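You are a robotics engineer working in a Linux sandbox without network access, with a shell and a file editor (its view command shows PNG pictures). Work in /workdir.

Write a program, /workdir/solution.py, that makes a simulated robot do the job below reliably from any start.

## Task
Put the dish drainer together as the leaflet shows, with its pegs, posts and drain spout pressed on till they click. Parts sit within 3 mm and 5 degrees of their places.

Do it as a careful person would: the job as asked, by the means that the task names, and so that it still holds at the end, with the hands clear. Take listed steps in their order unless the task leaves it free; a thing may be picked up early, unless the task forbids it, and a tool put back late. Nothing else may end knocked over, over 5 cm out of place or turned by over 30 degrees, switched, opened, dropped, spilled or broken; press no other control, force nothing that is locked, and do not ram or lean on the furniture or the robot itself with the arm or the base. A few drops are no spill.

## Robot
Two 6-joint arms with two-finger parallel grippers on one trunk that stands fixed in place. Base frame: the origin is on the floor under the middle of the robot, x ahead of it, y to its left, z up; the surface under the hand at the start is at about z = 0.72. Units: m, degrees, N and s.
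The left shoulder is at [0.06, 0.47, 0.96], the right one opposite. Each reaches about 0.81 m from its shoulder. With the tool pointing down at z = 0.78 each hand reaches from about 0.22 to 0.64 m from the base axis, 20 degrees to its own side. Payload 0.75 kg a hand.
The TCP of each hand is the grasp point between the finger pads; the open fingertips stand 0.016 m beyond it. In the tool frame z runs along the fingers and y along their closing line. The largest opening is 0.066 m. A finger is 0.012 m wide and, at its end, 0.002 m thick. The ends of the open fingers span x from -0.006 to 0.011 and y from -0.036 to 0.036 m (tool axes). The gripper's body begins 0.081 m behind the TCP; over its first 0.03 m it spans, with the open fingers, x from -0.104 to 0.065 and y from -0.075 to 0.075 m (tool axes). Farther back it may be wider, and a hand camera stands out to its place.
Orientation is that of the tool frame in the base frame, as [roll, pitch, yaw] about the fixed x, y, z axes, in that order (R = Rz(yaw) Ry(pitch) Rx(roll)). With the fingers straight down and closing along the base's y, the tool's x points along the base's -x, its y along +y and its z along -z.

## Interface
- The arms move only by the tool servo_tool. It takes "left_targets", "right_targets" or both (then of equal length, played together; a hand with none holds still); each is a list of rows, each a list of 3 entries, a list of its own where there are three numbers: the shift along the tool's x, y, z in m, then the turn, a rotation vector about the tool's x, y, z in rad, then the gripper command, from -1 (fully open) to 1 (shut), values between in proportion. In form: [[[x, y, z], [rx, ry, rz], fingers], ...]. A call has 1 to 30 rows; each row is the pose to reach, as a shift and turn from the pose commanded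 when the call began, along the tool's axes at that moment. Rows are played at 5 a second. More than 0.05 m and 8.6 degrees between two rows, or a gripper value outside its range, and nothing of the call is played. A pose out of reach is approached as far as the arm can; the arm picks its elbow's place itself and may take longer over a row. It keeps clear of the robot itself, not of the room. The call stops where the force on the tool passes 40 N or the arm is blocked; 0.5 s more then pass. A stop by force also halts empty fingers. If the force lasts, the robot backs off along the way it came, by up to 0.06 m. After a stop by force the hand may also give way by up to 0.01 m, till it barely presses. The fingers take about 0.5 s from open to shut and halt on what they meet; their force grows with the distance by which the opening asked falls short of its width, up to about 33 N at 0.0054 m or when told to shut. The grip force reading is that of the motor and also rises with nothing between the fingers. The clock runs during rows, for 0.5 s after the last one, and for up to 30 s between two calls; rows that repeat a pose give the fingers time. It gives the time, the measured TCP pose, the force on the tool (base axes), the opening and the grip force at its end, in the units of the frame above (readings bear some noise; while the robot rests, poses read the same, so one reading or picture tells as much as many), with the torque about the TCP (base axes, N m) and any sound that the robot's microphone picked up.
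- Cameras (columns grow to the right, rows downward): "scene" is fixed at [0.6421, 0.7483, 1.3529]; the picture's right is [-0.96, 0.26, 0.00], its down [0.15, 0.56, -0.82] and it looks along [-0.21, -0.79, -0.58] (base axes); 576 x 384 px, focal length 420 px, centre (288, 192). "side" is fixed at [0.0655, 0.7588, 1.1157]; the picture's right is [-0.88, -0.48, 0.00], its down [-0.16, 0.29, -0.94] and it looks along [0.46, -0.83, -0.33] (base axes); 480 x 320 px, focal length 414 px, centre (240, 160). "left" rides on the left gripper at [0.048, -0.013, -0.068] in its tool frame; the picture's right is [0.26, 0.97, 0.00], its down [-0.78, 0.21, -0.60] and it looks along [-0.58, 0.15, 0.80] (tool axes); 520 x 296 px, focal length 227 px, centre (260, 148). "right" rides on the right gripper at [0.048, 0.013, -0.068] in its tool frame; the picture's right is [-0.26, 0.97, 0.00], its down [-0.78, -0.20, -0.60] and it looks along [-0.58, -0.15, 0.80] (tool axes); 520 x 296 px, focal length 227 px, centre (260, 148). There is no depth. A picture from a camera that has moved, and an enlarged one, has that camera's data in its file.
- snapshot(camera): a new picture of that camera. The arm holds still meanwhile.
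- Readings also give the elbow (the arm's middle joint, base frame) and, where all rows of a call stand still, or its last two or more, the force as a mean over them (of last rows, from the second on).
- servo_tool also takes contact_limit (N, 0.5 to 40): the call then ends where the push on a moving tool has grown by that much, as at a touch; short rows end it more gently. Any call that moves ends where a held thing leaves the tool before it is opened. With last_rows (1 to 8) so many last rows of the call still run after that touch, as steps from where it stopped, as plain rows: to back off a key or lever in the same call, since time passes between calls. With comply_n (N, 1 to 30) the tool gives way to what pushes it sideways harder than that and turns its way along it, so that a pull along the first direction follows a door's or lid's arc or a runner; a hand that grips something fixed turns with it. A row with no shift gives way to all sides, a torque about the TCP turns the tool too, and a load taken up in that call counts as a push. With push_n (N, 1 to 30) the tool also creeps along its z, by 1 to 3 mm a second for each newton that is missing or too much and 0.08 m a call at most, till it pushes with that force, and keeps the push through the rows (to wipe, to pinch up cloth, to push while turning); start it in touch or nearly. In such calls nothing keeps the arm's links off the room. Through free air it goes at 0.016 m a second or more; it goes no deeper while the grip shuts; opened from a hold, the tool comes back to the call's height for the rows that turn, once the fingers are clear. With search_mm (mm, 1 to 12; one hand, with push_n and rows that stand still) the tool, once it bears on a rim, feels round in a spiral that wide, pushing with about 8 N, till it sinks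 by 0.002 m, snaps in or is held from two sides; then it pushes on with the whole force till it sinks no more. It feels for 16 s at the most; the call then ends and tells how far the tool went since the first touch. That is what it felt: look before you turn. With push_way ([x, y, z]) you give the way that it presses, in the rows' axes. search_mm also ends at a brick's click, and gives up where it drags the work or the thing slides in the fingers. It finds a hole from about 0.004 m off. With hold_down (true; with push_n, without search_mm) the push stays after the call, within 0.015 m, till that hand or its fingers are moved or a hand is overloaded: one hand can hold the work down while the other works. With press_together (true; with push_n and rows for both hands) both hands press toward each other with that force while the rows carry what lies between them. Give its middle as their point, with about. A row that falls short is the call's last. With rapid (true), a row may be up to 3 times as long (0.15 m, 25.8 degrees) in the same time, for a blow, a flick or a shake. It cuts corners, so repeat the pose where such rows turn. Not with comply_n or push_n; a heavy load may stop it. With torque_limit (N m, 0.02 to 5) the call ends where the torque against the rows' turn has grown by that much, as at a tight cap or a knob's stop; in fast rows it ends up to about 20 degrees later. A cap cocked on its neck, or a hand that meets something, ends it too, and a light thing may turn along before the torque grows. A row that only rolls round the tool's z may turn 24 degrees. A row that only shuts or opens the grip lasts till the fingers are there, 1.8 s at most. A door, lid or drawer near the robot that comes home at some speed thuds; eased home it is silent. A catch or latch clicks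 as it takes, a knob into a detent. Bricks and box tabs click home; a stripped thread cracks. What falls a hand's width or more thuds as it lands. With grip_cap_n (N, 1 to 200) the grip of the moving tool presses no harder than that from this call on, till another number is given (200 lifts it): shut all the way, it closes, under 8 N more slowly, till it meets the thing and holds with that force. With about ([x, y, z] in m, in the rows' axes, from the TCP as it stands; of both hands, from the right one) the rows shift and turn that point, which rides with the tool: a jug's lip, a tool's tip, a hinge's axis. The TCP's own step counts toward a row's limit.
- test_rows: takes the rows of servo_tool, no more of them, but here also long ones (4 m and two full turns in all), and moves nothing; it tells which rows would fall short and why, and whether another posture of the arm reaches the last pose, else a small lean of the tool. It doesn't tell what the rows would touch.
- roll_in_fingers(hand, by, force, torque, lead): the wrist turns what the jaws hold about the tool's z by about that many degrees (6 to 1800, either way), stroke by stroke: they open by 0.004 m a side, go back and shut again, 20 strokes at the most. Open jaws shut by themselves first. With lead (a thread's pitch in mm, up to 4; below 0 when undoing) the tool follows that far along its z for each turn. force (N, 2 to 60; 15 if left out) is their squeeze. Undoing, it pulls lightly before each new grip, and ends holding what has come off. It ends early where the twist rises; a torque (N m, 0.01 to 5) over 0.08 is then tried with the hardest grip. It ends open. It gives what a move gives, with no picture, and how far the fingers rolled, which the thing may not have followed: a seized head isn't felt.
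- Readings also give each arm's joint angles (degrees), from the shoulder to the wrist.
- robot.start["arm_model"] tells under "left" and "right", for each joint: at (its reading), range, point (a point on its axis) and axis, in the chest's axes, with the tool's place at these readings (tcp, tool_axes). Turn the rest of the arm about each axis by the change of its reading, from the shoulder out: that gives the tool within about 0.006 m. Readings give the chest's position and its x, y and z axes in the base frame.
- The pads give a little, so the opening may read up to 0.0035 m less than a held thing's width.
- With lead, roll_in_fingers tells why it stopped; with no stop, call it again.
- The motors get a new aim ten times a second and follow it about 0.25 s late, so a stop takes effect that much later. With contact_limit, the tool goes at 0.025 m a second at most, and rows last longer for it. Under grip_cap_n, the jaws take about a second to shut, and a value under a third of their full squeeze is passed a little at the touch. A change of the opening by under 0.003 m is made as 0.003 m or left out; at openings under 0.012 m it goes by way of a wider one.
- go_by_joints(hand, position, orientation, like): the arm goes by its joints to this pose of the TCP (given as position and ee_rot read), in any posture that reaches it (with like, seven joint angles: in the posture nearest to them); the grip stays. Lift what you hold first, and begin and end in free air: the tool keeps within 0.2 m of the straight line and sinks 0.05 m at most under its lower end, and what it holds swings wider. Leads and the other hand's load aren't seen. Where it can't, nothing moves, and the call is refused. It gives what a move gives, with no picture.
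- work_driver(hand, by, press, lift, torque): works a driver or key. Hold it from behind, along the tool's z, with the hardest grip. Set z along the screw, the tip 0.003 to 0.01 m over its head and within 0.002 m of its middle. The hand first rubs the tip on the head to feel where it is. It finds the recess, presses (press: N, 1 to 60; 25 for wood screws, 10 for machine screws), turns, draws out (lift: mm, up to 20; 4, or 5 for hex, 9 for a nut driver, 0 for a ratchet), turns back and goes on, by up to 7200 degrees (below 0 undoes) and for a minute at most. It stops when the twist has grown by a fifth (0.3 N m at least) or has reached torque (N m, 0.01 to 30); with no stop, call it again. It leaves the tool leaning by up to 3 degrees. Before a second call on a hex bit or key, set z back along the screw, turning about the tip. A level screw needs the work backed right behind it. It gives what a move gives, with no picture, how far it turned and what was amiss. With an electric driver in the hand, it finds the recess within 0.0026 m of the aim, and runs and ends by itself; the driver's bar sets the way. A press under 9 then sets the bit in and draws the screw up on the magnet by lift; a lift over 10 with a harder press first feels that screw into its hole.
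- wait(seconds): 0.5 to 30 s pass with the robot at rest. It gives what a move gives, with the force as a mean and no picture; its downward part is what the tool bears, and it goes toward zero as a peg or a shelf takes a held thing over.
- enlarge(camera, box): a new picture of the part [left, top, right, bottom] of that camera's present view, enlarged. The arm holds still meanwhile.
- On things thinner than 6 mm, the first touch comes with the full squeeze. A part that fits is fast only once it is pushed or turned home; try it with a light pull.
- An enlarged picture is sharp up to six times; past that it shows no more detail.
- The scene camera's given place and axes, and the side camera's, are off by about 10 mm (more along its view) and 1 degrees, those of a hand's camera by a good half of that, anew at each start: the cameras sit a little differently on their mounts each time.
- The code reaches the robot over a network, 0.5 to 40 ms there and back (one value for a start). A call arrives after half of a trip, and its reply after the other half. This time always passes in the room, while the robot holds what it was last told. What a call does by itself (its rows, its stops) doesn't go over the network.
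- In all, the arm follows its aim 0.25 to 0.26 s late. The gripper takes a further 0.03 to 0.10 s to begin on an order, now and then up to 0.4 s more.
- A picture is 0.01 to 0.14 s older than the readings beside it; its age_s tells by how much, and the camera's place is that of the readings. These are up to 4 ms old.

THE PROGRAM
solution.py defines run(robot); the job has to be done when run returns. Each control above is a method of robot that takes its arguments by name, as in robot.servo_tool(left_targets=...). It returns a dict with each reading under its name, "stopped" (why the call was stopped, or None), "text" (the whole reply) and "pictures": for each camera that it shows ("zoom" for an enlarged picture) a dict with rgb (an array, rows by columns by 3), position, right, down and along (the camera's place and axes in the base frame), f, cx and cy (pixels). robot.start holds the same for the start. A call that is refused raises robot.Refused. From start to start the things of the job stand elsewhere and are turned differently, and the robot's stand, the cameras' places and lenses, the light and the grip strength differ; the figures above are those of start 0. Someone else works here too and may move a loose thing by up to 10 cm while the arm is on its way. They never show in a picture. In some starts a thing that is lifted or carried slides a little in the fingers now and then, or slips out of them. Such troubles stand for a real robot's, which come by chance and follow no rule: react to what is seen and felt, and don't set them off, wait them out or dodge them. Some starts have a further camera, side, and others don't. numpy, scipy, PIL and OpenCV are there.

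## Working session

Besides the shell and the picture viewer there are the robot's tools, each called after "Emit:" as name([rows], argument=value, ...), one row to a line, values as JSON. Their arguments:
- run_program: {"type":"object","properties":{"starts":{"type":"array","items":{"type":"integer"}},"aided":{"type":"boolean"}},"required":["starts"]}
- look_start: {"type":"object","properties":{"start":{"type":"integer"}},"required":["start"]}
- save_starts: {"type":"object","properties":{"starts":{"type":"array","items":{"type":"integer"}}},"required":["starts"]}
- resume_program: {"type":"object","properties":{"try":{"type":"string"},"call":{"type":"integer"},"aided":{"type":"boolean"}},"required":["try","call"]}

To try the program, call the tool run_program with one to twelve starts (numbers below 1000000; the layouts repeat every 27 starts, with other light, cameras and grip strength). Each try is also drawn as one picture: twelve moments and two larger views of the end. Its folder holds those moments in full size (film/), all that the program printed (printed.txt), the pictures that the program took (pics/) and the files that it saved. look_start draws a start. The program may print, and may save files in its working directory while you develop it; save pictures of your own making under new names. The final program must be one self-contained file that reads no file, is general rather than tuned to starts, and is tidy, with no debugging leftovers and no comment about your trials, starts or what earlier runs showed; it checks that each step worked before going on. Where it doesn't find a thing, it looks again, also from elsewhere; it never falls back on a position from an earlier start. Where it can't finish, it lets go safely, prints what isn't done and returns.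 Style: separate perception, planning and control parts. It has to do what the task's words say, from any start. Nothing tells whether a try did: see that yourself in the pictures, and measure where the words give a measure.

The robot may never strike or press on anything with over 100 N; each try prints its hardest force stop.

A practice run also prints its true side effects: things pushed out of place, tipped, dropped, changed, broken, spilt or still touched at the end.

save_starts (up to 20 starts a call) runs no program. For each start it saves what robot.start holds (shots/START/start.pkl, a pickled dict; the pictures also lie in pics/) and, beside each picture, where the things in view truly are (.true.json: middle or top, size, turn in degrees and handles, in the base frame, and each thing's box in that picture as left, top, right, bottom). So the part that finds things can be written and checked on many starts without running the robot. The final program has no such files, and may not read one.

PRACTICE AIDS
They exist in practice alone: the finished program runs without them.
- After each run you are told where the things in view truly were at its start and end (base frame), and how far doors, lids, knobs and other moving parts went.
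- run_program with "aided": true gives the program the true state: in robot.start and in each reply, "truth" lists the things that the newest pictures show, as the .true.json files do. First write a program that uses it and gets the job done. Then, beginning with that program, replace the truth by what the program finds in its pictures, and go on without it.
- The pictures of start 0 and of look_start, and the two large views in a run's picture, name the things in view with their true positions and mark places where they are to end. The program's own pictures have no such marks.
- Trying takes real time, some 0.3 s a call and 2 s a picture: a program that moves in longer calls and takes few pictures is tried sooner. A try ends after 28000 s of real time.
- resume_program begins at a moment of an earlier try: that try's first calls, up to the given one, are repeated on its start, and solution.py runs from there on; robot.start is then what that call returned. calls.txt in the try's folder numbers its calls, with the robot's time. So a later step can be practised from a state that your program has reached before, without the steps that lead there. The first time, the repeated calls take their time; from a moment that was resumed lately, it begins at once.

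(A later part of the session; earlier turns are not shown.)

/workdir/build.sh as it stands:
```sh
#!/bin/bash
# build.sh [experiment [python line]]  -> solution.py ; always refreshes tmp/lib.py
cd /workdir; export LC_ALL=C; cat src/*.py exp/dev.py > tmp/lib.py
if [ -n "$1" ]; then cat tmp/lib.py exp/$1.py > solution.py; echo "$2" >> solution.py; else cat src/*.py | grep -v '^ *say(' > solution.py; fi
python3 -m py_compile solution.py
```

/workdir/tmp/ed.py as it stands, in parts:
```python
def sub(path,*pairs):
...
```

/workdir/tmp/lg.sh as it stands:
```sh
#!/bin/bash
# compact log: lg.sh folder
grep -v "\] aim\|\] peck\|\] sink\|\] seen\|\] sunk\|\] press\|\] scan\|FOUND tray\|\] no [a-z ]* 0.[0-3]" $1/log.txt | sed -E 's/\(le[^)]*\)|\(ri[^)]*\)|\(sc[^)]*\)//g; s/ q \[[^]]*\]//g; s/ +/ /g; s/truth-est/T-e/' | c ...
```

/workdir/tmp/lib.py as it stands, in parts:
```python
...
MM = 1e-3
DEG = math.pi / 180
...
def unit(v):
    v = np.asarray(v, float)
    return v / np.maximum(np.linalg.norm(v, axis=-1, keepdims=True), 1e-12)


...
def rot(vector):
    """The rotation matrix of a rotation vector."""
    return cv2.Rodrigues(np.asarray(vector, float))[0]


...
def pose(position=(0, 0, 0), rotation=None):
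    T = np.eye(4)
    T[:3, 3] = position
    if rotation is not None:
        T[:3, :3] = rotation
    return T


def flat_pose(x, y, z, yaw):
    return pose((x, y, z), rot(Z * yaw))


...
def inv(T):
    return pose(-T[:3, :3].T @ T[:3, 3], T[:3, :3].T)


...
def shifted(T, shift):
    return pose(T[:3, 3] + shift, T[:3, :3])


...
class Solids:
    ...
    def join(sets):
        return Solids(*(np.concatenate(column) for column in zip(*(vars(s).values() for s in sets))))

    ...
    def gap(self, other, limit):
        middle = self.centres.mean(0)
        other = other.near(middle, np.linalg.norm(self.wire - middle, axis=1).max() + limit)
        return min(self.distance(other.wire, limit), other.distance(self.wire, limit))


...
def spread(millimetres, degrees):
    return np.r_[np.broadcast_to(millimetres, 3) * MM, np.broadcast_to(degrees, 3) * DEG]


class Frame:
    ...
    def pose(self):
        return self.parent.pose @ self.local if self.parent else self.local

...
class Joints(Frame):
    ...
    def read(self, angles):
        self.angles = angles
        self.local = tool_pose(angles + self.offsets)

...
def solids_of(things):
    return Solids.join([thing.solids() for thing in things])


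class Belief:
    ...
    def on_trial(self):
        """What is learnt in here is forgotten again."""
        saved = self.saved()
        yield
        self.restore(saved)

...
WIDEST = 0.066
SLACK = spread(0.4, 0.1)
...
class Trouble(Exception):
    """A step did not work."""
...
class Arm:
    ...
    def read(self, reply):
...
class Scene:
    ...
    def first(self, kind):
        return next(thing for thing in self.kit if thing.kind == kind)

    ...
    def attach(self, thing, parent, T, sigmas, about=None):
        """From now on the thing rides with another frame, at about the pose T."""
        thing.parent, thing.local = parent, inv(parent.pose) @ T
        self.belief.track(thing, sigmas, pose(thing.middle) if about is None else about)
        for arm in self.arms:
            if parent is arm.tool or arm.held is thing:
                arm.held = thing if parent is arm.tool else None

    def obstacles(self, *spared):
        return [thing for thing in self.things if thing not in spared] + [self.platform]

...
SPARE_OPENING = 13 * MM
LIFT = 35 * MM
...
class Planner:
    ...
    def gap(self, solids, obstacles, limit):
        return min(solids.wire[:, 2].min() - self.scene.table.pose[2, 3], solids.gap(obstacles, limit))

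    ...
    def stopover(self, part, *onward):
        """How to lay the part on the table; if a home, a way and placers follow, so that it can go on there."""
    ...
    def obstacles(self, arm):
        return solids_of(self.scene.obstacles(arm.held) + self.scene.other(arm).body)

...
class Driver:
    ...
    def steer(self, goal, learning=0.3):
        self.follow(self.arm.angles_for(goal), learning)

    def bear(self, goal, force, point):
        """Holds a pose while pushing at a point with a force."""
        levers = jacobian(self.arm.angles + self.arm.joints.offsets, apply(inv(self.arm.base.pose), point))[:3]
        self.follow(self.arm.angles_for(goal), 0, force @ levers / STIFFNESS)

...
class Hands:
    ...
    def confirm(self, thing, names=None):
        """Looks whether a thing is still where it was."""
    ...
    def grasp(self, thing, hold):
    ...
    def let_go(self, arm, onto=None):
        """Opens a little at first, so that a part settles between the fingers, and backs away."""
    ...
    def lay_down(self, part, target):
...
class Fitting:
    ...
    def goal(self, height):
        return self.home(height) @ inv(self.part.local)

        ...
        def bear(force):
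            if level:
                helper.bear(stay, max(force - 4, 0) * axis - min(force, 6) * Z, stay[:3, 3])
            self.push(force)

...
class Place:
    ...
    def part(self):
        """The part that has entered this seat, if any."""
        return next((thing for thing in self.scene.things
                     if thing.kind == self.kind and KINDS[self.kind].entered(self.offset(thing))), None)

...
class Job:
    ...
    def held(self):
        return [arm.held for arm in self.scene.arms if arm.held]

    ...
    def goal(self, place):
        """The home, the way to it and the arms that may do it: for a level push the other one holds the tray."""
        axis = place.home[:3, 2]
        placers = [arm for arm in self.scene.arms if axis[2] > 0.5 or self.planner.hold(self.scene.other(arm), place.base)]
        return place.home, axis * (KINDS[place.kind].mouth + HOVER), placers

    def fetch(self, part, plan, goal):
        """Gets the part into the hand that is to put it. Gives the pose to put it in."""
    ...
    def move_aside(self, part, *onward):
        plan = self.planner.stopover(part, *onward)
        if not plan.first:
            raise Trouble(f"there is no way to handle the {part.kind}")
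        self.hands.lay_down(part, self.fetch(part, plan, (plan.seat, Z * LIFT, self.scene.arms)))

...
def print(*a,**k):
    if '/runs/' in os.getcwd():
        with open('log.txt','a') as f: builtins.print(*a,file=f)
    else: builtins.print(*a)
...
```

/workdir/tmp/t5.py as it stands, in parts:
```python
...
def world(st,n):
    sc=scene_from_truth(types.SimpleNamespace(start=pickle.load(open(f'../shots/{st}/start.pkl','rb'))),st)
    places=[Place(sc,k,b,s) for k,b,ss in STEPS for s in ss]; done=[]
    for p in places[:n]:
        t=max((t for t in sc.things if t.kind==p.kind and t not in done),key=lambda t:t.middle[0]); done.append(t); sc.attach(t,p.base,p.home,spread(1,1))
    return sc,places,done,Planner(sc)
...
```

```bash
cd /workdir; cat src/g_scene.py src/fa_find.py; cat tmp/t5.py
```

```text
# =============================================================================
# Perception, 4: the arms as they truly stand, and looking at things.
# =============================================================================

TABLE_HEIGHT = 0.72
WIDEST = 0.066
SLACK = spread(0.4, 0.1)
CONVINCING, DOUBTFUL = 0.55, 0.36


class Trouble(Exception):
    """A step did not work."""


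def read_pose(reply, side):
    return pose(reply[side + "_position"], Rotation.from_euler("xyz", reply[side + "_ee_rot"], True).as_matrix())


def camera_pose(shot):
    u, _, v = np.linalg.svd(np.array([shot["right"], shot["down"], shot["along"]]).T)
    return pose(shot["position"], u @ v)


class Arm:
    """An arm's readings, and the chain of estimated errors that leads from them to its true pose."""

    def __init__(self, side, belief, start):
        self.side, self.belief = side, belief
        self.base = belief.track(Frame(SHOULDERS[side]), spread(6, 0.5))
        self.joints = belief.track(Joints(self.base), np.array([0.6, 0.6, 0.6, 2, 2, 2]) * DEG)
        self.tool = belief.track(Frame(pose(), self.joints), SLACK)
        self.mount = inv(read_pose(start, side)) @ camera_pose(start["pictures"][side])
        self.camera = belief.track(Frame(self.mount, self.tool), spread(5, 0.6))
        self.fingers = [Thing(kind, pose(), self.tool) for kind in ("finger", "thumb")]
        self.limbs = [Thing(kind, pose(), self.base) for kind in ("upper arm", "forearm")]
        self.body = self.fingers + self.limbs + [Thing(side + " palm", pose(), self.tool)]
        self.held = None
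        self.read(start)

    @property
    def angles(self):
        return self.joints.angles

    def read(self, reply):
        self.joint_readings = list(reply[self.side + "_joint angles"])
        self.camera_reading = (read_pose(reply, self.side) @ self.mount)[:3, 3]
        angles = np.delete(self.joint_readings, 2) * DEG
        if self.side == "left":
            angles *= (-1, 1, 1, -1, 1, -1)
        # The tool's pose is told more finely than the joints are.
        tool, weights = tool_pose(angles), 1 / spread(0.04, 0.03)
        J = jacobian(angles, tool[:3, 3]) * weights[:, None]
        error = between(tool, inv(SHOULDERS[self.side]) @ read_pose(reply, self.side)) * weights
        angles += np.linalg.solve(J.T @ J + np.eye(6) / (0.04 * DEG) ** 2, J.T @ error)

        keep = math.exp(-norm(angles - self.angles) / (25 * DEG))
        self.joints.read(angles)
        self.tool.local = nudged(pose(), keep * between(pose(), self.tool.local))
        self.belief.loosen(self.tool, SLACK * math.sqrt(1 - keep ** 2), keep=keep)
        self.width, self.force = reply[self.side + "_gripper_width"], np.array(reply[self.side + "_ft_force"])
        for finger, sign in zip(self.fingers, SIGNS):
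            finger.local = pose(sign * Y * self.width / 2)
        links = link_frames(angles + self.joints.offsets)
        self.limbs[0].local, self.limbs[1].local = links[1], links[2]

    def angles_for(self, tools):
        return solve_joints(inv(self.base.pose) @ tools @ inv(self.tool.local)) - self.joints.offsets

    def tool_at(self, angles):
        return self.base.pose @ tool_pose(angles + self.joints.offsets) @ self.tool.local


class Scene:
    """All that is known of the robot and the things on the table."""

    def __init__(self, robot):
        self.robot, self.belief = robot, Belief()
        self.shots = robot.start["pictures"]
        self.table = self.belief.track(Frame(pose(Z * TABLE_HEIGHT)), spread((0, 0, 8), 0))
        self.platform = Thing("platform", pose())
        self.arms = [Arm(side, self.belief, robot.start) for side in SHOULDERS]
        self.cameras = {arm.side: arm.camera for arm in self.arms}
        for name in ("scene", "side"):
            if name in self.shots:
                self.cameras[name] = self.belief.track(Frame(camera_pose(self.shots[name])), spread((12, 12, 20), 1.2))
        self.clicks = 0
        self.kit, self.missing = [], []
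        for kind, load in KIT:
            self.missing.append(Thing(kind, pose(), self.table))
            self.kit += self.missing[-1:] + [Thing(part, place, self.missing[-1]) for part, place in load]
        for thing in self.kit:
            self.belief.track(thing, spread(0.6, 1))

    def call(self, control, **arguments):
        """Works one of the robot's controls, and listens meanwhile."""
        try:
            reply = getattr(self.robot, control)(**arguments)
        except self.robot.Refused as refusal:
            raise Trouble(str(refusal)) from refusal
        self.clicks += len(re.findall("heard.*(?:snap|click)", reply["text"]))
        return reply

    def move(self, control, **arguments):
        reply = self.call(control, **arguments)
        for arm in self.arms:
            arm.read(reply)
        return reply

    @property
    def things(self):
        gone = [member for thing in self.missing for member in self.family(thing)]
        return [thing for thing in self.kit if thing not in gone]

    def first(self, kind):
        return next(thing for thing in self.kit if thing.kind == kind)

    def family(self, thing):
        """The thing and all that it carries."""
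        return [thing] + [member for child in self.kit if child.parent is thing for member in self.family(child)]

    def other(self, arm):
        return self.arms[arm is self.arms[0]]

    def attach(self, thing, parent, T, sigmas, about=None):
        """From now on the thing rides with another frame, at about the pose T."""
        thing.parent, thing.local = parent, inv(parent.pose) @ T
        self.belief.track(thing, sigmas, pose(thing.middle) if about is None else about)
        for arm in self.arms:
            if parent is arm.tool or arm.held is thing:
                arm.held = thing if parent is arm.tool else None

    def obstacles(self, *spared):
        return [thing for thing in self.things if thing not in spared] + [self.platform]

    def scenery(self, *spared):
        return self.obstacles(*spared) + [part for arm in self.arms for part in arm.body]

    def shoot(self, name, points):
        """A picture that is enlarged to the points, or None if that camera sees too few of them."""
        camera, shot = self.cameras[name], self.shots[name]
        size = np.array(shot["rgb"].shape[1::-1])
        local = apply(inv(camera.pose), points)
        pixels = local[:, :2] / np.maximum(local[:, 2:], MM) * shot["f"] + (shot["cx"], shot["cy"])
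        eye = camera.pose[:3, 3]
        short = (1 - solids_of(self.scenery()).cast(eye, points - eye)[0]) * np.linalg.norm(local, axis=1)
        seen = np.all((pixels > 0) & (pixels < size), 1) & (short < 25 * MM)
        if seen.mean() < 0.2:
            return None
        low, high = pixels[seen].min(0), pixels[seen].max(0)
        margin = 16 * MM * shot["f"] / local[seen, 2].mean()
        box = np.round(size * np.clip(((high - low + margin) / size).max(), 1 / 6, 1))
        corner = np.clip(np.round((low + high - box) / 2), 0, size - box)
        reply = self.call("enlarge", camera=name, box=[int(v) for v in np.r_[corner, corner + box]])
        return reply["pictures"]["zoom"]

    def pictures(self, points, names=None):
        """Pictures of some points, taken anew if a hand has moved on since it was read."""
        for _ in range(3):
            shots = {name: shot for name in names or self.cameras if (shot := self.shoot(name, points))}
            if all(norm(shots[arm.side]["position"] - arm.camera_reading) < 0.6 * MM for arm in self.arms if arm.side in shots):
                break
            self.move("wait", seconds=0.5)
        return [Picture(shot, name, self.cameras[name]) for name, shot in shots.items()]

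    def close_ups(self, thing, names=None):
        """Pictures of a thing and, if it is long, of its ends."""
        pictures = self.pictures(np.vstack([member.points() for member in self.family(thing)]), names)
        along = (thing.shape.points - thing.shape.middle)[:, thing.shape.length_axis]
        for sign in SIGNS if along.max() > 0.15 else ():
            pictures += self.pictures(thing.points()[sign * along > 0.1], names)
        return pictures

    def fit(self, pictures, trust=1.0):
        fingers = [finger for arm in self.arms for finger in arm.fingers]
        return fit(self.belief, pictures, self.things + fingers, self.scenery(), trust)

    def fit_alone(self, thing, pictures, trust=1.0):
        family = self.family(thing)
        return fit(self.belief, pictures, family, self.scenery(*family) + family, trust)

    def try_out(self, thing, supposition, pictures):
        """How well the pictures would show the thing, if the belief were changed by a supposition."""
        with self.belief.on_trial():
            supposition()
            return support(self.fit_alone(thing, pictures), self.family(thing))

    def examine(self, thing, pictures):
        """Fits a thing to some pictures and then to their cameras' close-ups. Tells how well those bear it out."""
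        if (support(self.fit_alone(thing, pictures, 0.001), self.family(thing)) or 1) < DOUBTFUL:
            return 0
        close_ups = self.close_ups(thing, [picture.name for picture in pictures])
        self.fit_alone(thing, close_ups, 0.01)
        matches = self.fit_alone(thing, close_ups, 0.2)
        due = 0.68 if len(pictures) > 1 and thing.parent is self.table else 0.35
        return (support(matches, self.family(thing)) or 0) * min(coverage(matches, thing) / due, 1)

    def follow(self, thing, pictures, slacks, about=None):
        """Follows a thing that may have moved by one of these amounts. Tells whether it still seems to be there."""
        loosen = functools.partial(self.belief.loosen, thing, about=pose(thing.middle) if about is None else about)
        merits = [self.try_out(thing, functools.partial(loosen, slack), pictures) for slack in slacks]
        if merits[0] is None:
            loosen(slacks[0])
        elif (best := max(merit or 0 for merit in merits)) > DOUBTFUL:
            loosen(next(slack for slack, merit in zip(slacks, merits) if (merit or 0) > best - 0.025))
        else:
            return False
        self.fit(pictures)
        return True

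    def find(self, thing, guesses, freedom, pictures, anew=True):
        """Searches for a thing around the guessed poses, and believes what its close-ups bear out best."""
        family, whole = self.family(thing), Shape(BLANK)
        for member in family:
            whole.include(member.shape, inv(thing.pose) @ member.pose)
        poses = search(whole.done(), guesses, freedom, pictures, solids_of(self.scenery(*family))) if pictures else []
        if thing.kind == "cup":  # Only the ribs inside tell its sides apart.
            poses += [T @ flat_pose(0, 0, 0, math.pi / 2) for T in poses[:1]]
        outcomes = [(CONVINCING, None)]
        for T in poses:
            with self.belief.on_trial():
                if anew:
                    self.attach(thing, thing.parent, T, spread(30, 10) * freedom)
                self.belief.observe(thing, pictures[0].camera, T, spread(4, 2))
                outcomes.append((self.examine(thing, pictures), self.belief.saved()))
        best = max(outcomes, key=lambda outcome: outcome[0])[1]
        if best:
            self.belief.restore(best)
            self.missing = [other for other in self.missing if other is not thing]
        return bool(best)

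    def align(self, name, thing):
        """Searches one camera's picture for a known thing, which tells how that camera truly stands."""
        doubt = self.belief.doubt(thing, self.cameras[name])
        guesses = thing.pose @ scattered(np.tile(pose(), (GUESSES // 2, 1, 1)), np.zeros(3), 1.3 * doubt)
        return norm(doubt[:3]) < 1.5 * MM or self.find(thing, guesses, FREE, self.pictures(swarm(thing, guesses), [name]), anew=False)

    def lose(self, thing):
        self.attach(thing, self.table, thing.pose, spread(1, 1))
        for member in self.family(thing)[1:]:
            self.belief.loosen(member, spread(0.5, 3))
        if thing not in self.missing:
            self.missing.append(thing)


# =============================================================================
# Perception, 3: searching the pictures for things whose place isn't known.
# =============================================================================

DIRECTIONS = 8
GUESSES = 150000
TOLERANCES = np.array([7, 4.5, 3, 2]) * MM
ROW_PITCH = spread((45, 45, 0), 0)  # A row of like features also fits when it is shifted by so much.
DICE = np.random.default_rng(0)
LEVEL, FREE = np.array([1, 1, 0.005, 0.01, 0.01, 1]), np.ones(6)


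def prominence(shape):
    """For 5 x 5 x 5 lines of sight, how well each edge point shows: outlines best, hidden ones not at all."""
    table = []
    for line in itertools.product(range(-2, 3), repeat=3):
        eye = shape.middle + unit(np.add(line, 0.01))
        rays = shape.contour(eye) - eye
        aside = unit(np.cross(rays, shape.tangents)) * 1.5 * MM
        outline = sum(np.isinf(shape.solids.cast(eye, rays + sign * aside)[0]) for sign in SIGNS) > 0
        table.append(shape.shows(eye) * np.where(outline, 1, 0.4))
    return np.array(table, np.float32)


def rests_of(thing):
    """The poses in which a thing lies on the plane z = 0, its middle over the origin."""
    turns = [turn_onto(up, Z) for up in SIDES_UP.get(thing.kind, [Z])]
    return [pose(-np.r_[(turn @ thing.shape.middle)[:2], (thing.shape.solids.wire @ turn[2]).min()], turn) for turn in turns]


def strewn(rests, centre, radius):
    """Random poses of a thing that lies in one of some ways around a place."""
    places = np.tile(pose(centre), (GUESSES, 1, 1))
    places[:, :2, 3] += DICE.uniform(-radius, radius, (GUESSES, 2))
    places[:, :3, :3] = Rotation.from_rotvec(Z * DICE.uniform(-math.pi, math.pi, (GUESSES, 1))).as_matrix()
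    return places @ np.resize(rests, places.shape)


def scattered(poses, pivot, sigmas):
    """The poses, each shifted at random and turned about a point of its own."""
    steps = DICE.normal(size=(len(poses), 6)) * sigmas
    moved = poses.copy()
    moved[:, :3, :3] = Rotation.from_rotvec(steps[:, 3:]).as_matrix() @ poses[:, :3, :3]
    moved[:, :3, 3] += steps[:, :3] + (poses - moved)[:, :3, :3] @ pivot
    return moved


def swarm(thing, poses):
    """Points that show where a thing would be in any of many poses."""
    return np.vstack([apply(T, thing.shape.points[k::30]) for k, T in enumerate(poses[:30])])


class EdgeMap:
    """For each direction, how far each pixel lies from such an edge in the colours of a shape."""

    def __init__(self, picture, shape, weights, solids):
        self.picture, self.shape, self.weights = picture, shape, weights
        grid = np.moveaxis(np.mgrid[:picture.size[0]:4, :picture.size[1]:4], 0, -1) + 1.5
        depth, paint = solids.cast(picture.eye, picture.rays(grid.reshape(-1, 2)))
        depth[np.isin(paint, shape.solids.paints)] = 0  # The edges of known things that look alike don't count.
        self.depth = ndimage.minimum_filter(depth.reshape(grid.shape[:2]), 3) + 5 * MM
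        rgb = cv2.GaussianBlur(picture.rgb, (0, 0), 0.7)
        dy, dx = 2 * np.array(np.gradient(rgb @ STRESS_HUE, axis=(0, 1))) / (rgb.max(2, keepdims=True) + 25)
        angle = np.arctan2(2 * np.sum(dx * dy, 2), np.sum(dx ** 2 - dy ** 2, 2)) / 2
        edges = cv2.Canny(np.int16(dx * 1000), np.int16(dy * 1000), 35, 70, L2gradient=True) > 0
        edges &= ndimage.maximum_filter(LIKENESS[shape.solids.paints].max(0)[paint_of(rgb)], 5) > 0.6
        sector = math.pi / DIRECTIONS
        self.distances = np.array([
            cv2.distanceTransform(np.uint8(~edges | (np.abs(wrap(angle - k * sector, math.pi)) > 0.8 * sector)), cv2.DIST_L2, 3).T
            for k in range(DIRECTIONS)])

    def agreement(self, poses, chosen, tolerance):
        """How well the chosen edge points lie on edges, for each of many poses."""
        picture, shape = self.picture, self.shape
        local = (inv(picture.camera.pose) @ poses)[:, :3].astype(np.float32)
        turn = local[..., :3].transpose(0, 2, 1)
        points = shape.points[chosen].astype(np.float32) @ turn + local[:, None, :, 3]
        across = np.cross(points, shape.tangents[chosen].astype(np.float32) @ turn)
        points += across * (shape.radii[chosen] / (np.linalg.norm(across, axis=2, keepdims=True) + 1e-9))
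        depth = np.maximum(points[..., 2], MM)
        pixels = np.rint(points[..., :2] * (picture.f / depth[..., None]) + picture.centre).astype(np.int32)
        u, v = pixels[..., 0].clip(0, picture.size[0] - 1), pixels[..., 1].clip(0, picture.size[1] - 1)
        direction = np.rint(np.arctan2(across[..., 1], across[..., 0]) * (DIRECTIONS / math.pi)).astype(np.int32) % DIRECTIONS
        sight = unit(np.einsum("nij,nj->ni", turn, -(local @ np.r_[shape.middle, 1])))
        weight = self.weights[:, chosen][np.rint(2.4 * sight + 2).astype(int) @ (25, 5, 1)]
        weight *= (u == pixels[..., 0]) & (v == pixels[..., 1]) & (depth < self.depth[u // 4, v // 4])
        miss = self.distances[direction, u, v] * depth / (picture.f * tolerance)
        return np.sum(weight * (np.exp(-miss ** 2 / 2) - 0.3), 1)


def search(shape, poses, freedom, pictures, solids):
    """The few poses, among or near the given ones, at which a shape best explains the pictures' edges.
    freedom tells in which of the six ways it can move."""
    weights = prominence(shape)
    maps = [EdgeMap(picture, shape, weights, solids) for picture in pictures]
    size = np.linalg.norm(shape.points - shape.middle, axis=1).max()
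    for tolerance in TOLERANCES:
        order, scores = DICE.permutation(len(shape.points)), np.zeros(len(poses))
        for chosen, kept in zip(np.split(order, (10, 40, 140)), (12000, 2000, 400)):
            scores += sum(edges.agreement(poses, chosen, tolerance) for edges in maps)
            best = np.argsort(-scores)[:kept]
            poses, scores = poses[best], scores[best]
        places = np.c_[poses @ np.r_[shape.middle, 1], poses[:, :3, shape.length_axis] * size]
        outdone = np.tril(cdist(places, places) < 20 * MM, -1).sum(1)
        leaders, poses = poses[(outdone == 0) & (scores > max(0.7 * scores[0], 8))], poses[outdone < 6][:100]
        jitter = np.repeat((0.7, 0.9 / size), 3) * tolerance * freedom
        poses = np.r_[poses, scattered(np.resize(poses, (6000, 4, 4)), shape.middle, jitter),
                      scattered(np.resize(poses[:6], (4000, 4, 4)), shape.middle, ROW_PITCH)]
    return [T for T in leaders if shape.solids.moved(T).gap(solids, MM) > -6 * MM][:3]
from lib import *
import sys,types
def world(st,n):
    sc=scene_from_truth(types.SimpleNamespace(start=pickle.load(open(f'../shots/{st}/start.pkl','rb'))),st)
    places=[Place(sc,k,b,s) for k,b,ss in STEPS for s in ss]; done=[]
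    for p in places[:n]:
        t=max((t for t in sc.things if t.kind==p.kind and t not in done),key=lambda t:t.middle[0]); done.append(t); sc.attach(t,p.base,p.home,spread(1,1))
    return sc,places,done,Planner(sc)
if __name__=='__main__':
  for st,n,shifts in ((6,15,[(0,0),(15,0),(30,0),(45,0)]),(8,15,[(0,0),(20,0),(40,0)]),(23,7,[(0,0),(-20,0),(0,-20),(0,-35),(0,20),(0,35),(-20,-20),(-20,20)])):
    sc,places,done,P=world(st,n); p=places[n]; tray=sc.first('tray'); T=tray.pose
    part=[t for t in sc.things if t.kind==p.kind and t not in done][0]; print(st,part.middle,yaw_of(part.pose)/DEG)
    for s in shifts:
        sc.attach(tray,sc.table,shifted(T,np.r_[s,0]*MM),spread(1,1)); t=time.time()
        plan=P.plan(part,p.home,Z*0.035,sc.arms); print('  ',s,'gap %.0f'%(solids_of(sc.family(tray)).gap(solids_of(sc.obstacles(*sc.family(tray))),0.05)/MM),'%.1f %.0fs'%(plan.cost,time.time()-t),plan.first and describe_plan(part,plan)[-150:])
```

```bash
cd /workdir; cat exp/dev.py exp/main.py; cat tmp/an.sh tmp/ed.py tmp/all3.sh
```

```text
# ---------------------------------------------------------------- development only
import pickle, time, json
np.set_printoptions(precision=2, suppress=True, linewidth=220)
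def draw(matches, pictures, scale=1):
    out=[]
    for p in pictures:
        im=cv2.resize(np.clip(p.rgb[:,:,::-1],0,255).astype(np.uint8),None,fx=scale,fy=scale,interpolation=cv2.INTER_CUBIC)
        for m in matches:
            if m.picture is p:
                for px,w in zip(m.pixels,m.weights):
                    cv2.circle(im,tuple(np.round((px+0.5)*scale-0.5).astype(int)),1,(0,255,0) if w>0.5 else (0,0,255),-1)
        out.append(im)
    return out
def tile(ims,cols):
    h=max(i.shape[0] for i in ims); w=max(i.shape[1] for i in ims); M=np.zeros(((len(ims)+cols-1)//cols*h,cols*w,3),np.uint8)
    for k,i in enumerate(ims): M[k//cols*h:k//cols*h+i.shape[0],k%cols*w:k%cols*w+i.shape[1]]=i
    return M
def kind_of(t): return [k for k in ('hoop','peg','post','rail','cup','divider','spout') if k in t['name']][0]
def truth_layout(start):
    tr={}
    for c in ('scene','side','left','right'):
        for t in json.load(open(f'/workdir/shots/{start%27}/pics/000_{c}.true.json'))['things']: tr[t['name'],tuple(t['centre'])]=t
    W=[]
    for t in tr.values():
        k=kind_of(t); x,y,z=t['centre']; yaw=t['yaw']*DEG
        if k in('hoop','peg','post','divider'): T=flat_pose(x,y,0.728,0)
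        elif k=='spout': T=pose((x,y,0.7295),rot(Z*yaw)@rot(Y*93*DEG))@pose(-Z*0.025)
        else: T=flat_pose(x,y,0.72,yaw+(math.pi/2 if k=='cup' else 0))
        W.append((k,T))
        if k=='divider': c=np.array([x+0.09,y-0.33,0.72])
    return [('tray',pose(c)),('peg board',pose(c+[0.07,-0.32,0])),('hoop board',pose(c+[0.05,0.282,0])),('divider stand',pose(c+[-0.09,0.33,0]))]+W
def scene_from_truth(robot,start,sig=None):
    sc=Scene(robot); W=truth_layout(start); f=f'/workdir/tmp/leaf{start%27}.pkl'
    W.append(('leaflet',W[0][1]@(pickle.load(open(f,'rb')) if os.path.exists(f) else flat_pose(.225,.04,0,0))))
    for t in sc.kit:
        i=[k for k,_ in W].index(t.kind); sc.attach(t,t.parent,W.pop(i)[1],spread(2,1)*(LEVEL if t.parent is sc.table else 0.5))
    sc.missing=[]
    return sc
def describe(arm,T):
    return f"{arm.side[0]} tilt {angle_between(T[:3,2],-Z)/DEG:.0f} roll {math.asin(T[2,1])/DEG:.0f} q {np.round(arm.angles_for(T)/DEG).astype(int).tolist()}"
def describe_plan(part,plan):
    s=describe(plan.first.arm,part.pose@plan.first.grasp)+f" at {np.round(apply(plan.first.grasp,FINGERTIP[:3]-8*MM*Z)/MM).astype(int).tolist()}"
    last=plan.second or plan.first
    if plan.second: s+=' >> '+describe(plan.first.arm,plan.meeting@plan.first.grasp)+' | '+describe(last.arm,plan.meeting@last.grasp)+f" at {np.round(apply(last.grasp,FINGERTIP[:3]-8*MM*Z)/MM).astype(int).tolist()}"
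    return s+' -> '+describe(last.arm,plan.seat@last.grasp)
import os,builtins
def print(*a,**k):
    if '/runs/' in os.getcwd():
        with open('log.txt','a') as f: builtins.print(*a,file=f)
    else: builtins.print(*a)
def start_number(): return int(os.getcwd().split('start')[-1].split('_')[0])
DBG=dict(n=0,truth={},save=True,time=0)
_fit0=fit
_pic0=Picture.__init__
def _pic(self,shot,*a): _pic0(self,shot,*a); self.raw=shot['rgb']
Picture.__init__=_pic
def fit(belief,pictures,things,scenery,*a,**k):
    m=_fit0(belief,pictures,things,scenery,*a,**k)
    if DBG['save'] and pictures and any(t.kind=='finger' for t in things):
        cv2.imwrite(f"look{DBG['n']:03d}.jpg",tile(draw(m,pictures),2))
        pickle.dump(([dict(rgb=cv2.imencode('.jpg',p.raw,[1,96])[1],f=p.f,cx=p.centre[0]+.5,cy=p.centre[1]+.5,pose=p.camera.pose) for p in pictures],[(t.kind,t.pose) for t in scenery]),open(f"look{DBG['n']:03d}.pkl",'wb')); DBG['n']+=1
    DBG['m']=m
    return m
class Spy:
    def __init__(self,robot): self.r=robot; self.start=robot.start; self.Refused=robot.Refused; self.calls=0
    def __getattr__(self,name):
        def call(**k):
            rep=getattr(self.r,name)(**k); self.calls+=1
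            DBG['last']=rep; DBG['time']=rep.get('time',DBG['time'])
            if 'truth' in rep: DBG['truth']=rep['truth']
            if name=='wait': print(stamp(),'WAIT')
            if name=='enlarge' and 'keys' not in DBG: DBG['keys']=1; print(list(rep),list(rep['pictures']['zoom']))
            if name=='servo_tool':
                DBG['move']=rep
                extra=[l for l in rep['text'].split('\n') if not re.match(r'(left|right)(_| joints allow)|time|chest',l) and l.strip()]
                if extra and extra!=DBG.get('extra'): print('   TEXT',extra)
                DBG['extra']=extra
            return rep
        return call
def truth_of(thing):
    tr=DBG['truth']; tr=tr['things'] if isinstance(tr,dict) and 'things' in tr else tr
    if thing.kind=='tray': return ''
    c=[t for t in tr if kind_of(t)==thing.kind]
    if not c: return ''
    t=min(c,key=lambda t:norm(t['centre']-thing.middle))
    return f"truth-est {(t['centre']-thing.middle)/MM} tilt {t['tilt']} yaw {t['yaw']}"
def say(tag,arm,part,ref=None):
    s=f"[{DBG['time']:.0f}s L{DBG['n']-1}] {tag} G {DBG['move'][arm.side+'_grip_force']} w {arm.width/MM:.1f} F {np.round(arm.force)}"
    if ref is not None:
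        d=between(pose(),inv(ref)@part.pose); s+=f" off {d[:3]/MM} {d[3:]/DEG}"
    print(s,'sup %.2f'%(support(DBG['m'],[part]) or -1),truth_of(part),flush=True)

def register():
    import sys,types
    m=types.ModuleType(__name__); m.__dict__.update(globals()); sys.modules['<run_path>']=m
def checkpoint(name,robot,scene,*state):
    register(); pickle.dump(PLAYS,open('plays.pkl','wb'))
    scene.robot=None; pickle.dump((scene,)+state,open(f'ck_{name}_{robot.calls+DBG.get("calls0",0)}.pkl','wb')); scene.robot=robot
def restore(path,robot):
    register()
    state=pickle.load(open(path,'rb')); state[0].robot=robot; DBG['calls0']=int(path.split('_')[-1][:-4]); return state

PLAYS=[]
_play0=Driver.play
def _play(self,commands):
    q0=self.arm.angles; t0=DBG['time']
    try: _play0(self,commands)
    finally: PLAYS.append(dict(side=self.arm.side,q0=q0,c=np.array(commands),q=self.arm.angles,t0=t0,t=DBG['time'],F=self.arm.force,held=self.arm.held and self.arm.held.kind,tag=DBG.get('tag')))
Driver.play=_play

def stamp(): return f"[{DBG['time']:.0f}s L{DBG['n']-1}]"
def wrap_method(cls,name,after):
    f=getattr(cls,name)
    def g(self,*a,**k):
        t=time.time(); r=f(self,*a,**k); DBG['dt']=time.time()-t; after(self,r,*a,**k); return r
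    setattr(cls,name,g)
DBG['merits']=[]
def _mer(self,r,thing,sup,pictures,**k):
    DBG['merits'].append(-1 if r is None else round(float(r),2)); DBG['trial']=DBG['m']
wrap_method(Scene,'try_out',_mer)
def per_cam(m,things):
    return ' '.join(f"{n[:2]}{s:.2f}".replace('0.','.') for n in ('left','right','scene','side') for s in [support([x for x in m if x.picture.name==n],things)] if s is not None)
def _exa(self,r,thing,pictures):
    DBG['merits'].append(f"{r:.2f}"+(f"({per_cam(DBG['m'],self.family(thing))} c{coverage(DBG['m'],thing):.2f})" if r>0.3 else '')); DBG['trial']=DBG['m']
wrap_method(Scene,'examine',_exa)
def _dump(tag,pictures):
    m=DBG.get('trial') or []; ps=list({id(x.picture):x.picture for x in m}.values())[:6] or pictures
    if ps and DBG['save']: DBG['k']=DBG.get('k',0)+1; cv2.imwrite(f"miss{DBG['n']:03d}_{DBG['k']}_{tag.replace(' ','')}.jpg",tile(draw(m,ps),2))
def _find(self,r,thing,guesses,freedom,pictures,**k):
    if DBG['merits'] or r: print(stamp(),'FOUND' if r else 'no',thing.kind,*DBG['merits'],f"{np.round(thing.middle/MM).astype(int)} yaw {yaw_of(thing.pose)/DEG:.0f} up {thing.pose[2,2]:.2f}" if r and not k else '',f"{DBG['dt']:.0f}s")
    if not r and DBG['merits']: _dump(thing.kind,pictures)
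    DBG['merits']=[]
wrap_method(Scene,'find',_find)
def _follow(self,r,thing,pictures,*a):
    m=DBG['merits']
    if not r or max(m)<0.45 or m[0]<max(m)-0.025: print(stamp(),'follow',thing.kind,m,r)
    if not r: _dump(thing.kind,pictures)
    DBG['merits']=[]
wrap_method(Scene,'follow',_follow)
def before(cls,name,fn):
    f=getattr(cls,name)
    def g(self,*a,**k): fn(self,*a,**k); return f(self,*a,**k)
    setattr(cls,name,g)
before(Lookout,'scan',lambda self,spot,*a,**k: print(stamp(),'scan',np.array(spot),np.array(a),k))
before(Job,'fetch',lambda self,part,plan,goal: print(stamp(),'=====',part.kind,f'{plan.cost:.0f}',describe_plan(part,plan)))
def _filled(self,r,place):
    p=min((t for t in self.scene.kit if t.kind==place.kind),key=lambda t:norm(place.offset(t)[:3,3])); d=between(pose(),place.offset(p))
    print(stamp(),'DONE' if place.done() else 'NOT YET',place.kind,d[:3]/MM,d[3:]/DEG,truth_of(p))
wrap_method(Job,'fill',_filled)
def _ck(self,place):
    self.scene.robot and checkpoint(f'{self.places.index(place)}{place.kind}',self.scene.robot,self.scene,self)
before(Job,'fill',_ck)
def run(robot):
    robot=Spy(robot); DBG['truth']=robot.start.get('truth',[]); t0=time.time()
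    try:
        if RESUME:
            job=restore(RESUME,robot)[1]; Lookout.survey=lambda self:None
        else: job=Job(robot)
        if ONLY is not None and not RESUME: job.places=[job.places[k] for k in ONLY]
        def quit(self,r):
            DBG['troubles']=DBG.get('troubles',0)+bool(sys.exc_info()[0])
            if DBG['troubles']>MAXT or job.lookout.given_up: raise RuntimeError('dev abort')
        wrap_method(Hands,'recover',quit)
        job.work(); job.finish()
    except Exception:
        import traceback; print(traceback.format_exc())
    print('real',time.time()-t0)
import sys
MAXT=6
RESUME=None
ONLY=None
#!/bin/bash
# anomalies of a batch: an.sh 025
for d in /workdir/runs/$1_*; do echo "## $d  G $(grep -m1 -o ' G [0-9.]*' $d/log.txt) clicks $(grep -c 'heard: snap' $d/log.txt)"; /workdir/tmp/lg.sh $d ${2:-130} | grep -v "FOUND\|=====\|\] DONE\|heard: snap'\]\|\[0.[5-9][0-9]*, 0.[5-9][0-9]*\] True" | head -${3:-25}; done
def sub(path,*pairs):
    path='/workdir/'+(path if '/' in path else 'src/'+path+'.py'); s=open(path).read()
    for a,b in zip(pairs[::2],pairs[1::2]):
        if isinstance(a,tuple):
            i=s.index(a[0]); j=s.index(a[1],i+1) if a[1] else len(s); s=s[:i]+b+s[j:]
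        else:
            assert s.count(a)==1,(s.count(a),a); s=s.replace(a,b)
    open(path,'w').write(s)
cd /workdir; ./build.sh main; cd tmp; export OMP_NUM_THREADS=1
python3 t3.py "range(0,27,2)" > o1.txt & python3 t3.py "range(1,27,2)" > o2.txt; wait; sort -n o1.txt o2.txt
```

```bash
cd /workdir/tmp; grep -n "158\|TRAY_\|NIPPLE" ../src/d_models.py | head -12; cat t3.py; sed -n '/class Belief/,$p' ../src/e_belief.py
```

```text
8:TRAY_FLOOR = 16
13:NIPPLE = np.array([-45, -164, 23.3])
18:    s.outline(103.55, 158.4, 32.8, 12, (24, 38, 4), 1.3)
20:    s.solid([(a * x, b * y, z) for a in SIGNS for b in SIGNS for x, y in ((103, 150), (95, 158)) for z in (13, 16)])
25:            s.stud(a * 45, y, TRAY_FLOOR, 32.7, 7.4)
33:        s.stud(x, y, TRAY_FLOOR, 33.4, 11)
36:        s.stud(x, y, TRAY_FLOOR, 20.2, 10.9, 1)
38:    s.rod(NIPPLE + 5 * Y, NIPPLE, 10, 2)
39:    s.ring(NIPPLE, 10, 16, Y)
40:    s.rod(NIPPLE, NIPPLE - 13.6 * Y, 6.35, 5)
41:    s.ring(NIPPLE - 13.6 * Y, 6, 14, Y)
from lib import *
import sys,types
for st in eval(sys.argv[1]):
    sc=scene_from_truth(types.SimpleNamespace(start=pickle.load(open(f'../shots/{st}/start.pkl','rb'))),st)
    P=Planner(sc); done=[]; line=f'{st} {sc.things[0].pose[:2,3]}'; t0=time.time()
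    for kind,base,seats in STEPS:
        base=[t for t in sc.things if t.kind==base][0]; K=KINDS[kind]
        line+=' '+kind[:3]
        for s in seats:
            home=base.pose@s; t=time.time()
            goal=(home,home[:3,2]*(K.mouth+HOVER),[a for a in sc.arms if kind!='spout' or P.hold(sc.other(a),base)])
            part,plan=min(((t,P.plan(t,*goal)) for t in sc.things if t.kind==kind and t not in done),key=lambda r:r[1].cost+norm(r[0].middle-home[:3,3]))
            show=len(sys.argv)>2 and (kind in sys.argv[2] or sys.argv[2]=='all')
            if not plan.first:
                so=P.stopover(part,*goal); line+=f' S{so.cost:.0f}'
                if so.first:
                    if show: print('   stopover',describe_plan(part,so),so.seat[:3,3])
                    sc.attach(part,sc.table,so.seat,spread(1,1)); plan=P.plan(part,*goal)
            line+=f' {plan.cost:.0f}'+('H' if plan.second else '')
            if show: print('  ',kind,f'{plan.cost:.1f} {time.time()-t:.1f}s',plan.first and describe_plan(part,plan))
            sc.attach(part,base,home,spread(1,1)); done.append(part)
    print(line,f'{time.time()-t0:.0f}s',flush=True)
class Belief:
    def __init__(self):
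        self.frames, self.cov = [], np.zeros((0, 0))

    def track(self, frame, sigmas, about=None):
        """Begins to estimate a frame afresh."""
        if frame.slot is None:
            frame.slot = slice(len(self.cov), len(self.cov) + 6)
            self.frames.append(frame)
            self.cov = np.pad(self.cov, (0, 6))
        self.loosen(frame, sigmas, about, keep=0.0)
        return frame

    def loosen(self, frame, sigmas, about=None, keep=1.0):
        """Lets a frame have moved by so much, along and round the axes of the pose 'about'."""
        own = np.diag(sigmas) if about is None else twists(inv(frame.pose) @ about) * sigmas
        self.cov[frame.slot] *= keep
        self.cov[:, frame.slot] *= keep
        self.cov[frame.slot, frame.slot] += own @ own.T

    def effect(self, frame):
        """How the frame moves with each of the errors."""
        matrix = np.zeros((6, len(self.cov)))
        while frame:
            if frame.slot:
                matrix[:, frame.slot] = frame.own_effect()
            frame = frame.parent
        return matrix

    def effect_within(self, frame, other):
        return twists(inv(frame.pose)) @ (self.effect(frame) - self.effect(other))

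    def doubt(self, frame, other):
        """How far a frame may be off along and round its own axes, judged from another frame."""
        rows = self.effect_within(frame, other)
        return np.sqrt(np.diag(rows @ self.cov @ rows.T))

    def observe(self, frame, other, T, sigmas):
        """Takes a frame, judged from another, to have the pose T, give or take so much."""
        rows = self.effect_within(frame, other)
        link, own = self.cov @ rows.T, rows @ self.cov @ rows.T
        self.correct(link @ np.linalg.solve(own + np.diag(sigmas / 5) ** 2, between(pose(), inv(frame.pose) @ T)))
        self.cov = self.cov - link @ np.linalg.solve(own + np.diag(sigmas) ** 2, link.T)

    def saved(self):
        return self.cov.copy(), [dict(vars(frame)) for frame in self.frames]

    def restore(self, saved):
        self.cov = saved[0].copy()
        for frame, state in zip(self.frames, saved[1]):
            vars(frame).update(state)

    @contextlib.contextmanager
    def on_trial(self):
        """What is learnt in here is forgotten again."""
        saved = self.saved()
        yield
        self.restore(saved)

    def correct(self, step):
        for frame in self.frames:
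            frame.correct(step[frame.slot])
```

```bash
cd /workdir/tmp; cat > e.py <<'EOF'
from ed import sub
sub('k_plan','''    def hold(self, arm, thing):''','''    def tray_shift(self, part, home, way, placers):
        """A hold on the tray's end, and a short way to slide that end so that the part's home comes within reach."""
        scene, tray = self.scene, self.scene.first("tray")
        hold = next(filter(None, (self.hold(arm, tray) for arm in scene.arms if not arm.held)), None)
        family, choices = scene.family(tray), [(math.inf, None)]
        for bearing in range(0, 360, 45) if hold else ():
            step = rot(Z * bearing * DEG) @ X * 28 * MM
            move = tray.pose @ flat_pose(step[0] / 2, step[1], 0, -step[0] / TRAY_LENGTH) @ inv(tray.pose)
            with scene.belief.on_trial():
                scene.attach(tray, scene.table, move @ tray.pose, SLACK)
                if solids_of(family).gap(solids_of(scene.obstacles(*family)), 10 * MM) > 5 * MM:
                    choices.append((self.plan(part, move @ home, way, placers).cost, (hold, tray.pose[:3, :3] @ step)))
        return min(choices, key=lambda choice: choice[0])[1]

    def hold(self, arm, thing):''')
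sub('d_models','TRAY_FLOOR = 16\n','TRAY_FLOOR = 16\nTRAY_LENGTH = 0.317\n')
sub('n_skill','''        self.let_go(arm)
        self.confirm(part)


class Fitting''','''        self.let_go(arm)
        self.confirm(part)

    def drag(self, thing, hold, shift):
        """Slides a thing over the table, in steps short enough to follow it."""
        self.grasp(thing, hold)
        driver, start = self.drivers[hold.arm], hold.arm.tool.pose
        for share in np.linspace(0, 1, 10):
            driver.bear(shifted(start, share * shift), 4 * unit(shift), start[:3, 3])
            self.confirm(thing)
        driver.steer(hold.arm.tool.pose, 0)
        self.let_go(hold.arm)


class Fitting''')
sub('p_task',('    def move_aside','    def fill'),'''    def move_aside(self, part, *onward):
        """Lays a part on the table where it can go on from. Tells whether there is such a place."""
        plan = self.planner.stopover(part, *onward)
        if plan.first:
            self.hands.lay_down(part, self.fetch(part, plan, (plan.seat, Z * LIFT, self.scene.arms)))
        return bool(plan.first)

    def rearrange(self, part, goal):
        """Moves a part that can't be brought home as things lie, or else the tray."""
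        if self.move_aside(part, *goal) or (self.held() and self.move_aside(part)):
            return
        if not (shift := goal and self.planner.tray_shift(part, *goal)):
            raise Trouble(f"there is no way to handle the {part.kind}")
        self.hands.drag(self.scene.first("tray"), *shift)

''','''            return self.move_aside(self.held()[0])''','''            return self.rearrange(self.held()[0], ())''','''            return self.move_aside(part, *goal)
        base''','''            return self.rearrange(part, goal)
        base''')
EOF
python3 e.py; cd ..; ./build.sh main; cd tmp
python3 - <<'EOF'
s=open('t3.py').read()
s=s.replace("""            line+=f' {plan.cost:.0f}'""","""                else:
                    t1=time.time(); sh=P.tray_shift(part,*goal); line+=f'({t1-t:.0f}s)T{sh and (sh[1]/MM).round()}'
                    if sh:
                        tray=sc.first('tray'); step=sh[1]; sc.attach(tray,sc.table,tray.pose@flat_pose(step[0]/2,step[1],0,-step[0]/TRAY_LENGTH),SLACK)
                        home=base.pose@s; plan=P.plan(part,home,*goal[1:])
            line+=f' {plan.cost:.0f}'""")
open('t3.py','w').write(s)
EOF
bash all3.sh | sed 's/hoo//;s/peg/p/;s/cup/c/;s/div/d/;s/spo/s/;s/pos/o/;s/rai/r/'
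```

```text
0 [ 0.49 -0.05]  1 0 0 0 p 0 0 0 c 11H d 7H s 3 o 10H 1 0 0 r 2 6 8s
1 [0.39 0.1 ]  0 0 0 0 p 1 0 0 c 0 d 0 s 5 o 5 6 0 0 r 3 10 22s
2 [ 0.49 -0.05]  1 0 0 0 p 0 0 0 c 12H d 7H s 0 o 10H 1 0 0 r 3 7 7s
3 [0.44 0.  ]  0 0 0 0 p 0 0 0 c 10H d 8 s 0 o 10H 1 0 0 r 2 5 8s
4 [ 0.44 -0.05]  0 0 0 0 p 0 0 0 c 11H d 7H s 0 o 5 0 0 0 r 1 3 4s
5 [0.44 0.05]  0 0 0 0 p 0 0 0 c 5 d 2 s S4 0 o 10H 3 0 0 r 1 6 12s
6 [0.39 0.05]  0 0 0 0 p 0 0 0 c 1 d 1 s 1 o 10H 1 0 0 r 1 Sinf(10s)T[28. -2.  0.] 5 72s
7 [ 0.49 -0.05]  1 0 0 0 p 0 0 0 c 12H d 7H s 0 o 10H 1 0 0 r 2 2 6s
8 [ 0.39 -0.05]  0 0 0 0 p 0 0 0 c 11H d 7H s 0 o 2 0 0 0 r 2 16 19s
9 [0.44 0.  ]  0 0 0 0 p 0 0 0 c 12H d 8 s 1 o 10H 1 0 0 r 2 4 8s
10 [ 0.44 -0.05]  0 0 0 0 p 0 0 0 c 10H d 7H s 0 o 5 0 0 0 r 1 0 3s
11 [0.39 0.1 ]  0 0 0 0 p 1 0 0 c 0 d 0 s 0 o 5 6 0 0 r 2 6 18s
12 [0.44 0.05]  0 0 0 0 p 0 0 0 c 5 d 2 s 0 o 10H 3 0 0 r 1 6 7s
13 [0.44 0.  ]  0 0 0 0 p 0 0 0 c 11H d 8 s S5 0 o 10H 1 0 0 r 2 3 12s
14 [ 0.54 -0.05]  1 1 1 0 p 1 0 0 c 11H d 7H s 0 o 10H 1 0 0 r 6 8 6s
15 [0.44 0.05]  0 0 0 0 p 0 0 0 c 5 d 2 s 0 o 10H 3 0 0 r 1 4 7s
16 [ 0.49 -0.05]  1 0 0 0 p 0 0 0 c 12H d 7H s 0 o 10H 1 0 0 r 2 0 6s
17 [ 0.49 -0.05]  1 0 0 0 p 0 0 0 c 10H d 7H s 0 o 10H 1 0 0 r 3 5 7s
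18 [0.49 0.05]  0 0 0 0 p 1 0 0 c 10H d 7H s 5 o 10H 4 1 0 r 3 6 6s
19 [ 0.44 -0.1 ]  1 0 0 0 p 0 0 0 c 1 d 7H s 2 o 2 0 0 0 r 0 6 5s
20 [0.44 0.  ]  0 0 0 0 p 0 0 0 c 12H d 8 s 2 o 10H 1 0 0 r 2 3 8s
21 [0.49 0.05]  0 0 0 0 p 1 0 0 c 12H d 7H s 1 o 10H 4 1 0 r 2 5 6s
22 [0.44 0.  ]  0 0 0 0 p 0 0 0 c 14H d 8 s 3 o 10H 1 0 0 r 2 3 7s
23 [0.54 0.1 ]  0 0 0 0 p 5 1 0 c Sinf(35s)T[ 19. -21.   0.] 9H d 8H s 0 o 10H 10H 1 0 r 7 7 43s
24 [0.44 0.  ]  0 0 0 0 p 0 0 0 c 11H d 8 s 3 o 10H 1 0 0 r 1 7 9s
25 [ 0.39 -0.05]  0 0 0 0 p 0 0 0 c 1 d 7H s 0 o 2 0 0 0 r 3 10 17s
26 [ 0.49 -0.1 ]  2 1 1 0 p 0 0 0 c 3 d 7H s S7 0 o 5 0 0 0 r 1 7 12s
```

```bash
cd /workdir/tmp; cat > t6.py <<'EOF'
from t5 import *
rng=np.random.default_rng(0)
for st in (0,1,6,14,19,23,26):
    line=f'{st}: '
    for trial in range(3):
        sc,places,done,P=world(st,16); tray=sc.first('tray')
        leans=rng.choice([-4.7,0,4.7],4)
        for p,t,l in zip(places,done,leans): sc.attach(t,tray,p.home@pose(rotation=rot(X*l*DEG)),spread(1,1))
        line+=f'{leans} '+' '.join('%.0f'%P.plan(t,p.home,Z*0.037,sc.arms,bearable=math.inf).cost for p,t in zip(places[:4],done))+' | '
    print(line,flush=True)
EOF
OMP_NUM_THREADS=1 timeout 550 python3 t6.py
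```

```text
0: [ 4.7  0.   0.  -4.7] 0 0 0 0 | [-4.7 -4.7 -4.7 -4.7] 0 5 3 1 | [-4.7  4.7  0.   4.7] inf inf 4 1 | 
1: [0.  0.  4.7 4.7] 0 3 3 0 | [0.  0.  0.  4.7] 0 0 3 1 | [-4.7  4.7  4.7 -4.7] inf inf 0 0 | 
6: [ 0.   4.7  0.  -4.7] 2 2 0 0 | [ 4.7  4.7  4.7 -4.7] 1 1 0 0 | [-4.7  4.7 -4.7  0. ] inf inf 1 2 | 
14: [-4.7 -4.7  0.   0. ] 1 6 5 0 | [ 0.  -4.7 -4.7 -4.7] 0 5 5 2 | [-4.7  4.7  0.   0. ] inf inf 2 0 | 
19: [-4.7  0.   4.7  0. ] 1 4 4 0 | [0.  4.7 4.7 4.7] 2 4 2 0 | [0.  4.7 4.7 0. ] 2 4 0 0 | 
23: [4.7 4.7 4.7 0. ] 4 4 0 0 | [ 4.7 -4.7  0.   4.7] 0 3 4 1 | [ 4.7  0.   0.  -4.7] 0 0 0 0 | 
26: [0.  0.  4.7 4.7] 0 3 4 0 | [-4.7  4.7  0.   0. ] inf inf 0 0 | [ 4.7  0.  -4.7 -4.7] 0 0 1 2 | 
```

```bash
cd /workdir/tmp; cat > e.py <<'EOF'
from ed import sub
sub('k_plan','SPARE_OPENING = 13 * MM\n','','    return min(width + SPARE_OPENING, WIDEST)','    return min(width + (13 if width > 6 * MM else 10) * MM, WIDEST)')
EOF
python3 e.py; cd ..; ./build.sh main; cd tmp; OMP_NUM_THREADS=1 timeout 550 python3 t6.py
```

```text
0: [ 4.7  0.   0.  -4.7] 0 0 0 0 | [-4.7 -4.7 -4.7 -4.7] 0 5 3 1 | [-4.7  4.7  0.   4.7] 6 6 4 1 | 
1: [0.  0.  4.7 4.7] 0 3 3 0 | [0.  0.  0.  4.7] 0 0 3 1 | [-4.7  4.7  4.7 -4.7] 5 5 0 0 | 
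6: [ 0.   4.7  0.  -4.7] 2 2 0 0 | [ 4.7  4.7  4.7 -4.7] 1 1 0 0 | [-4.7  4.7 -4.7  0. ] 5 5 1 2 | 
14: [-4.7 -4.7  0.   0. ] 1 6 5 0 | [ 0.  -4.7 -4.7 -4.7] 0 5 5 2 | [-4.7  4.7  0.   0. ] 6 6 2 0 | 
19: [-4.7  0.   4.7  0. ] 1 4 4 0 | [0.  4.7 4.7 4.7] 2 4 2 0 | [0.  4.7 4.7 0. ] 2 4 0 0 | 
23: [4.7 4.7 4.7 0. ] 4 4 0 0 | [ 4.7 -4.7  0.   4.7] 0 3 4 1 | [ 4.7  0.   0.  -4.7] 0 0 0 0 | 
26: [0.  0.  4.7 4.7] 0 3 4 0 | [-4.7  4.7  0.   0. ] 5 5 0 0 | [ 4.7  0.  -4.7 -4.7] 0 0 1 2 | 
```

```bash
cd /workdir; ./build.sh main "MAXT=8"
```

```text
(no output)
```

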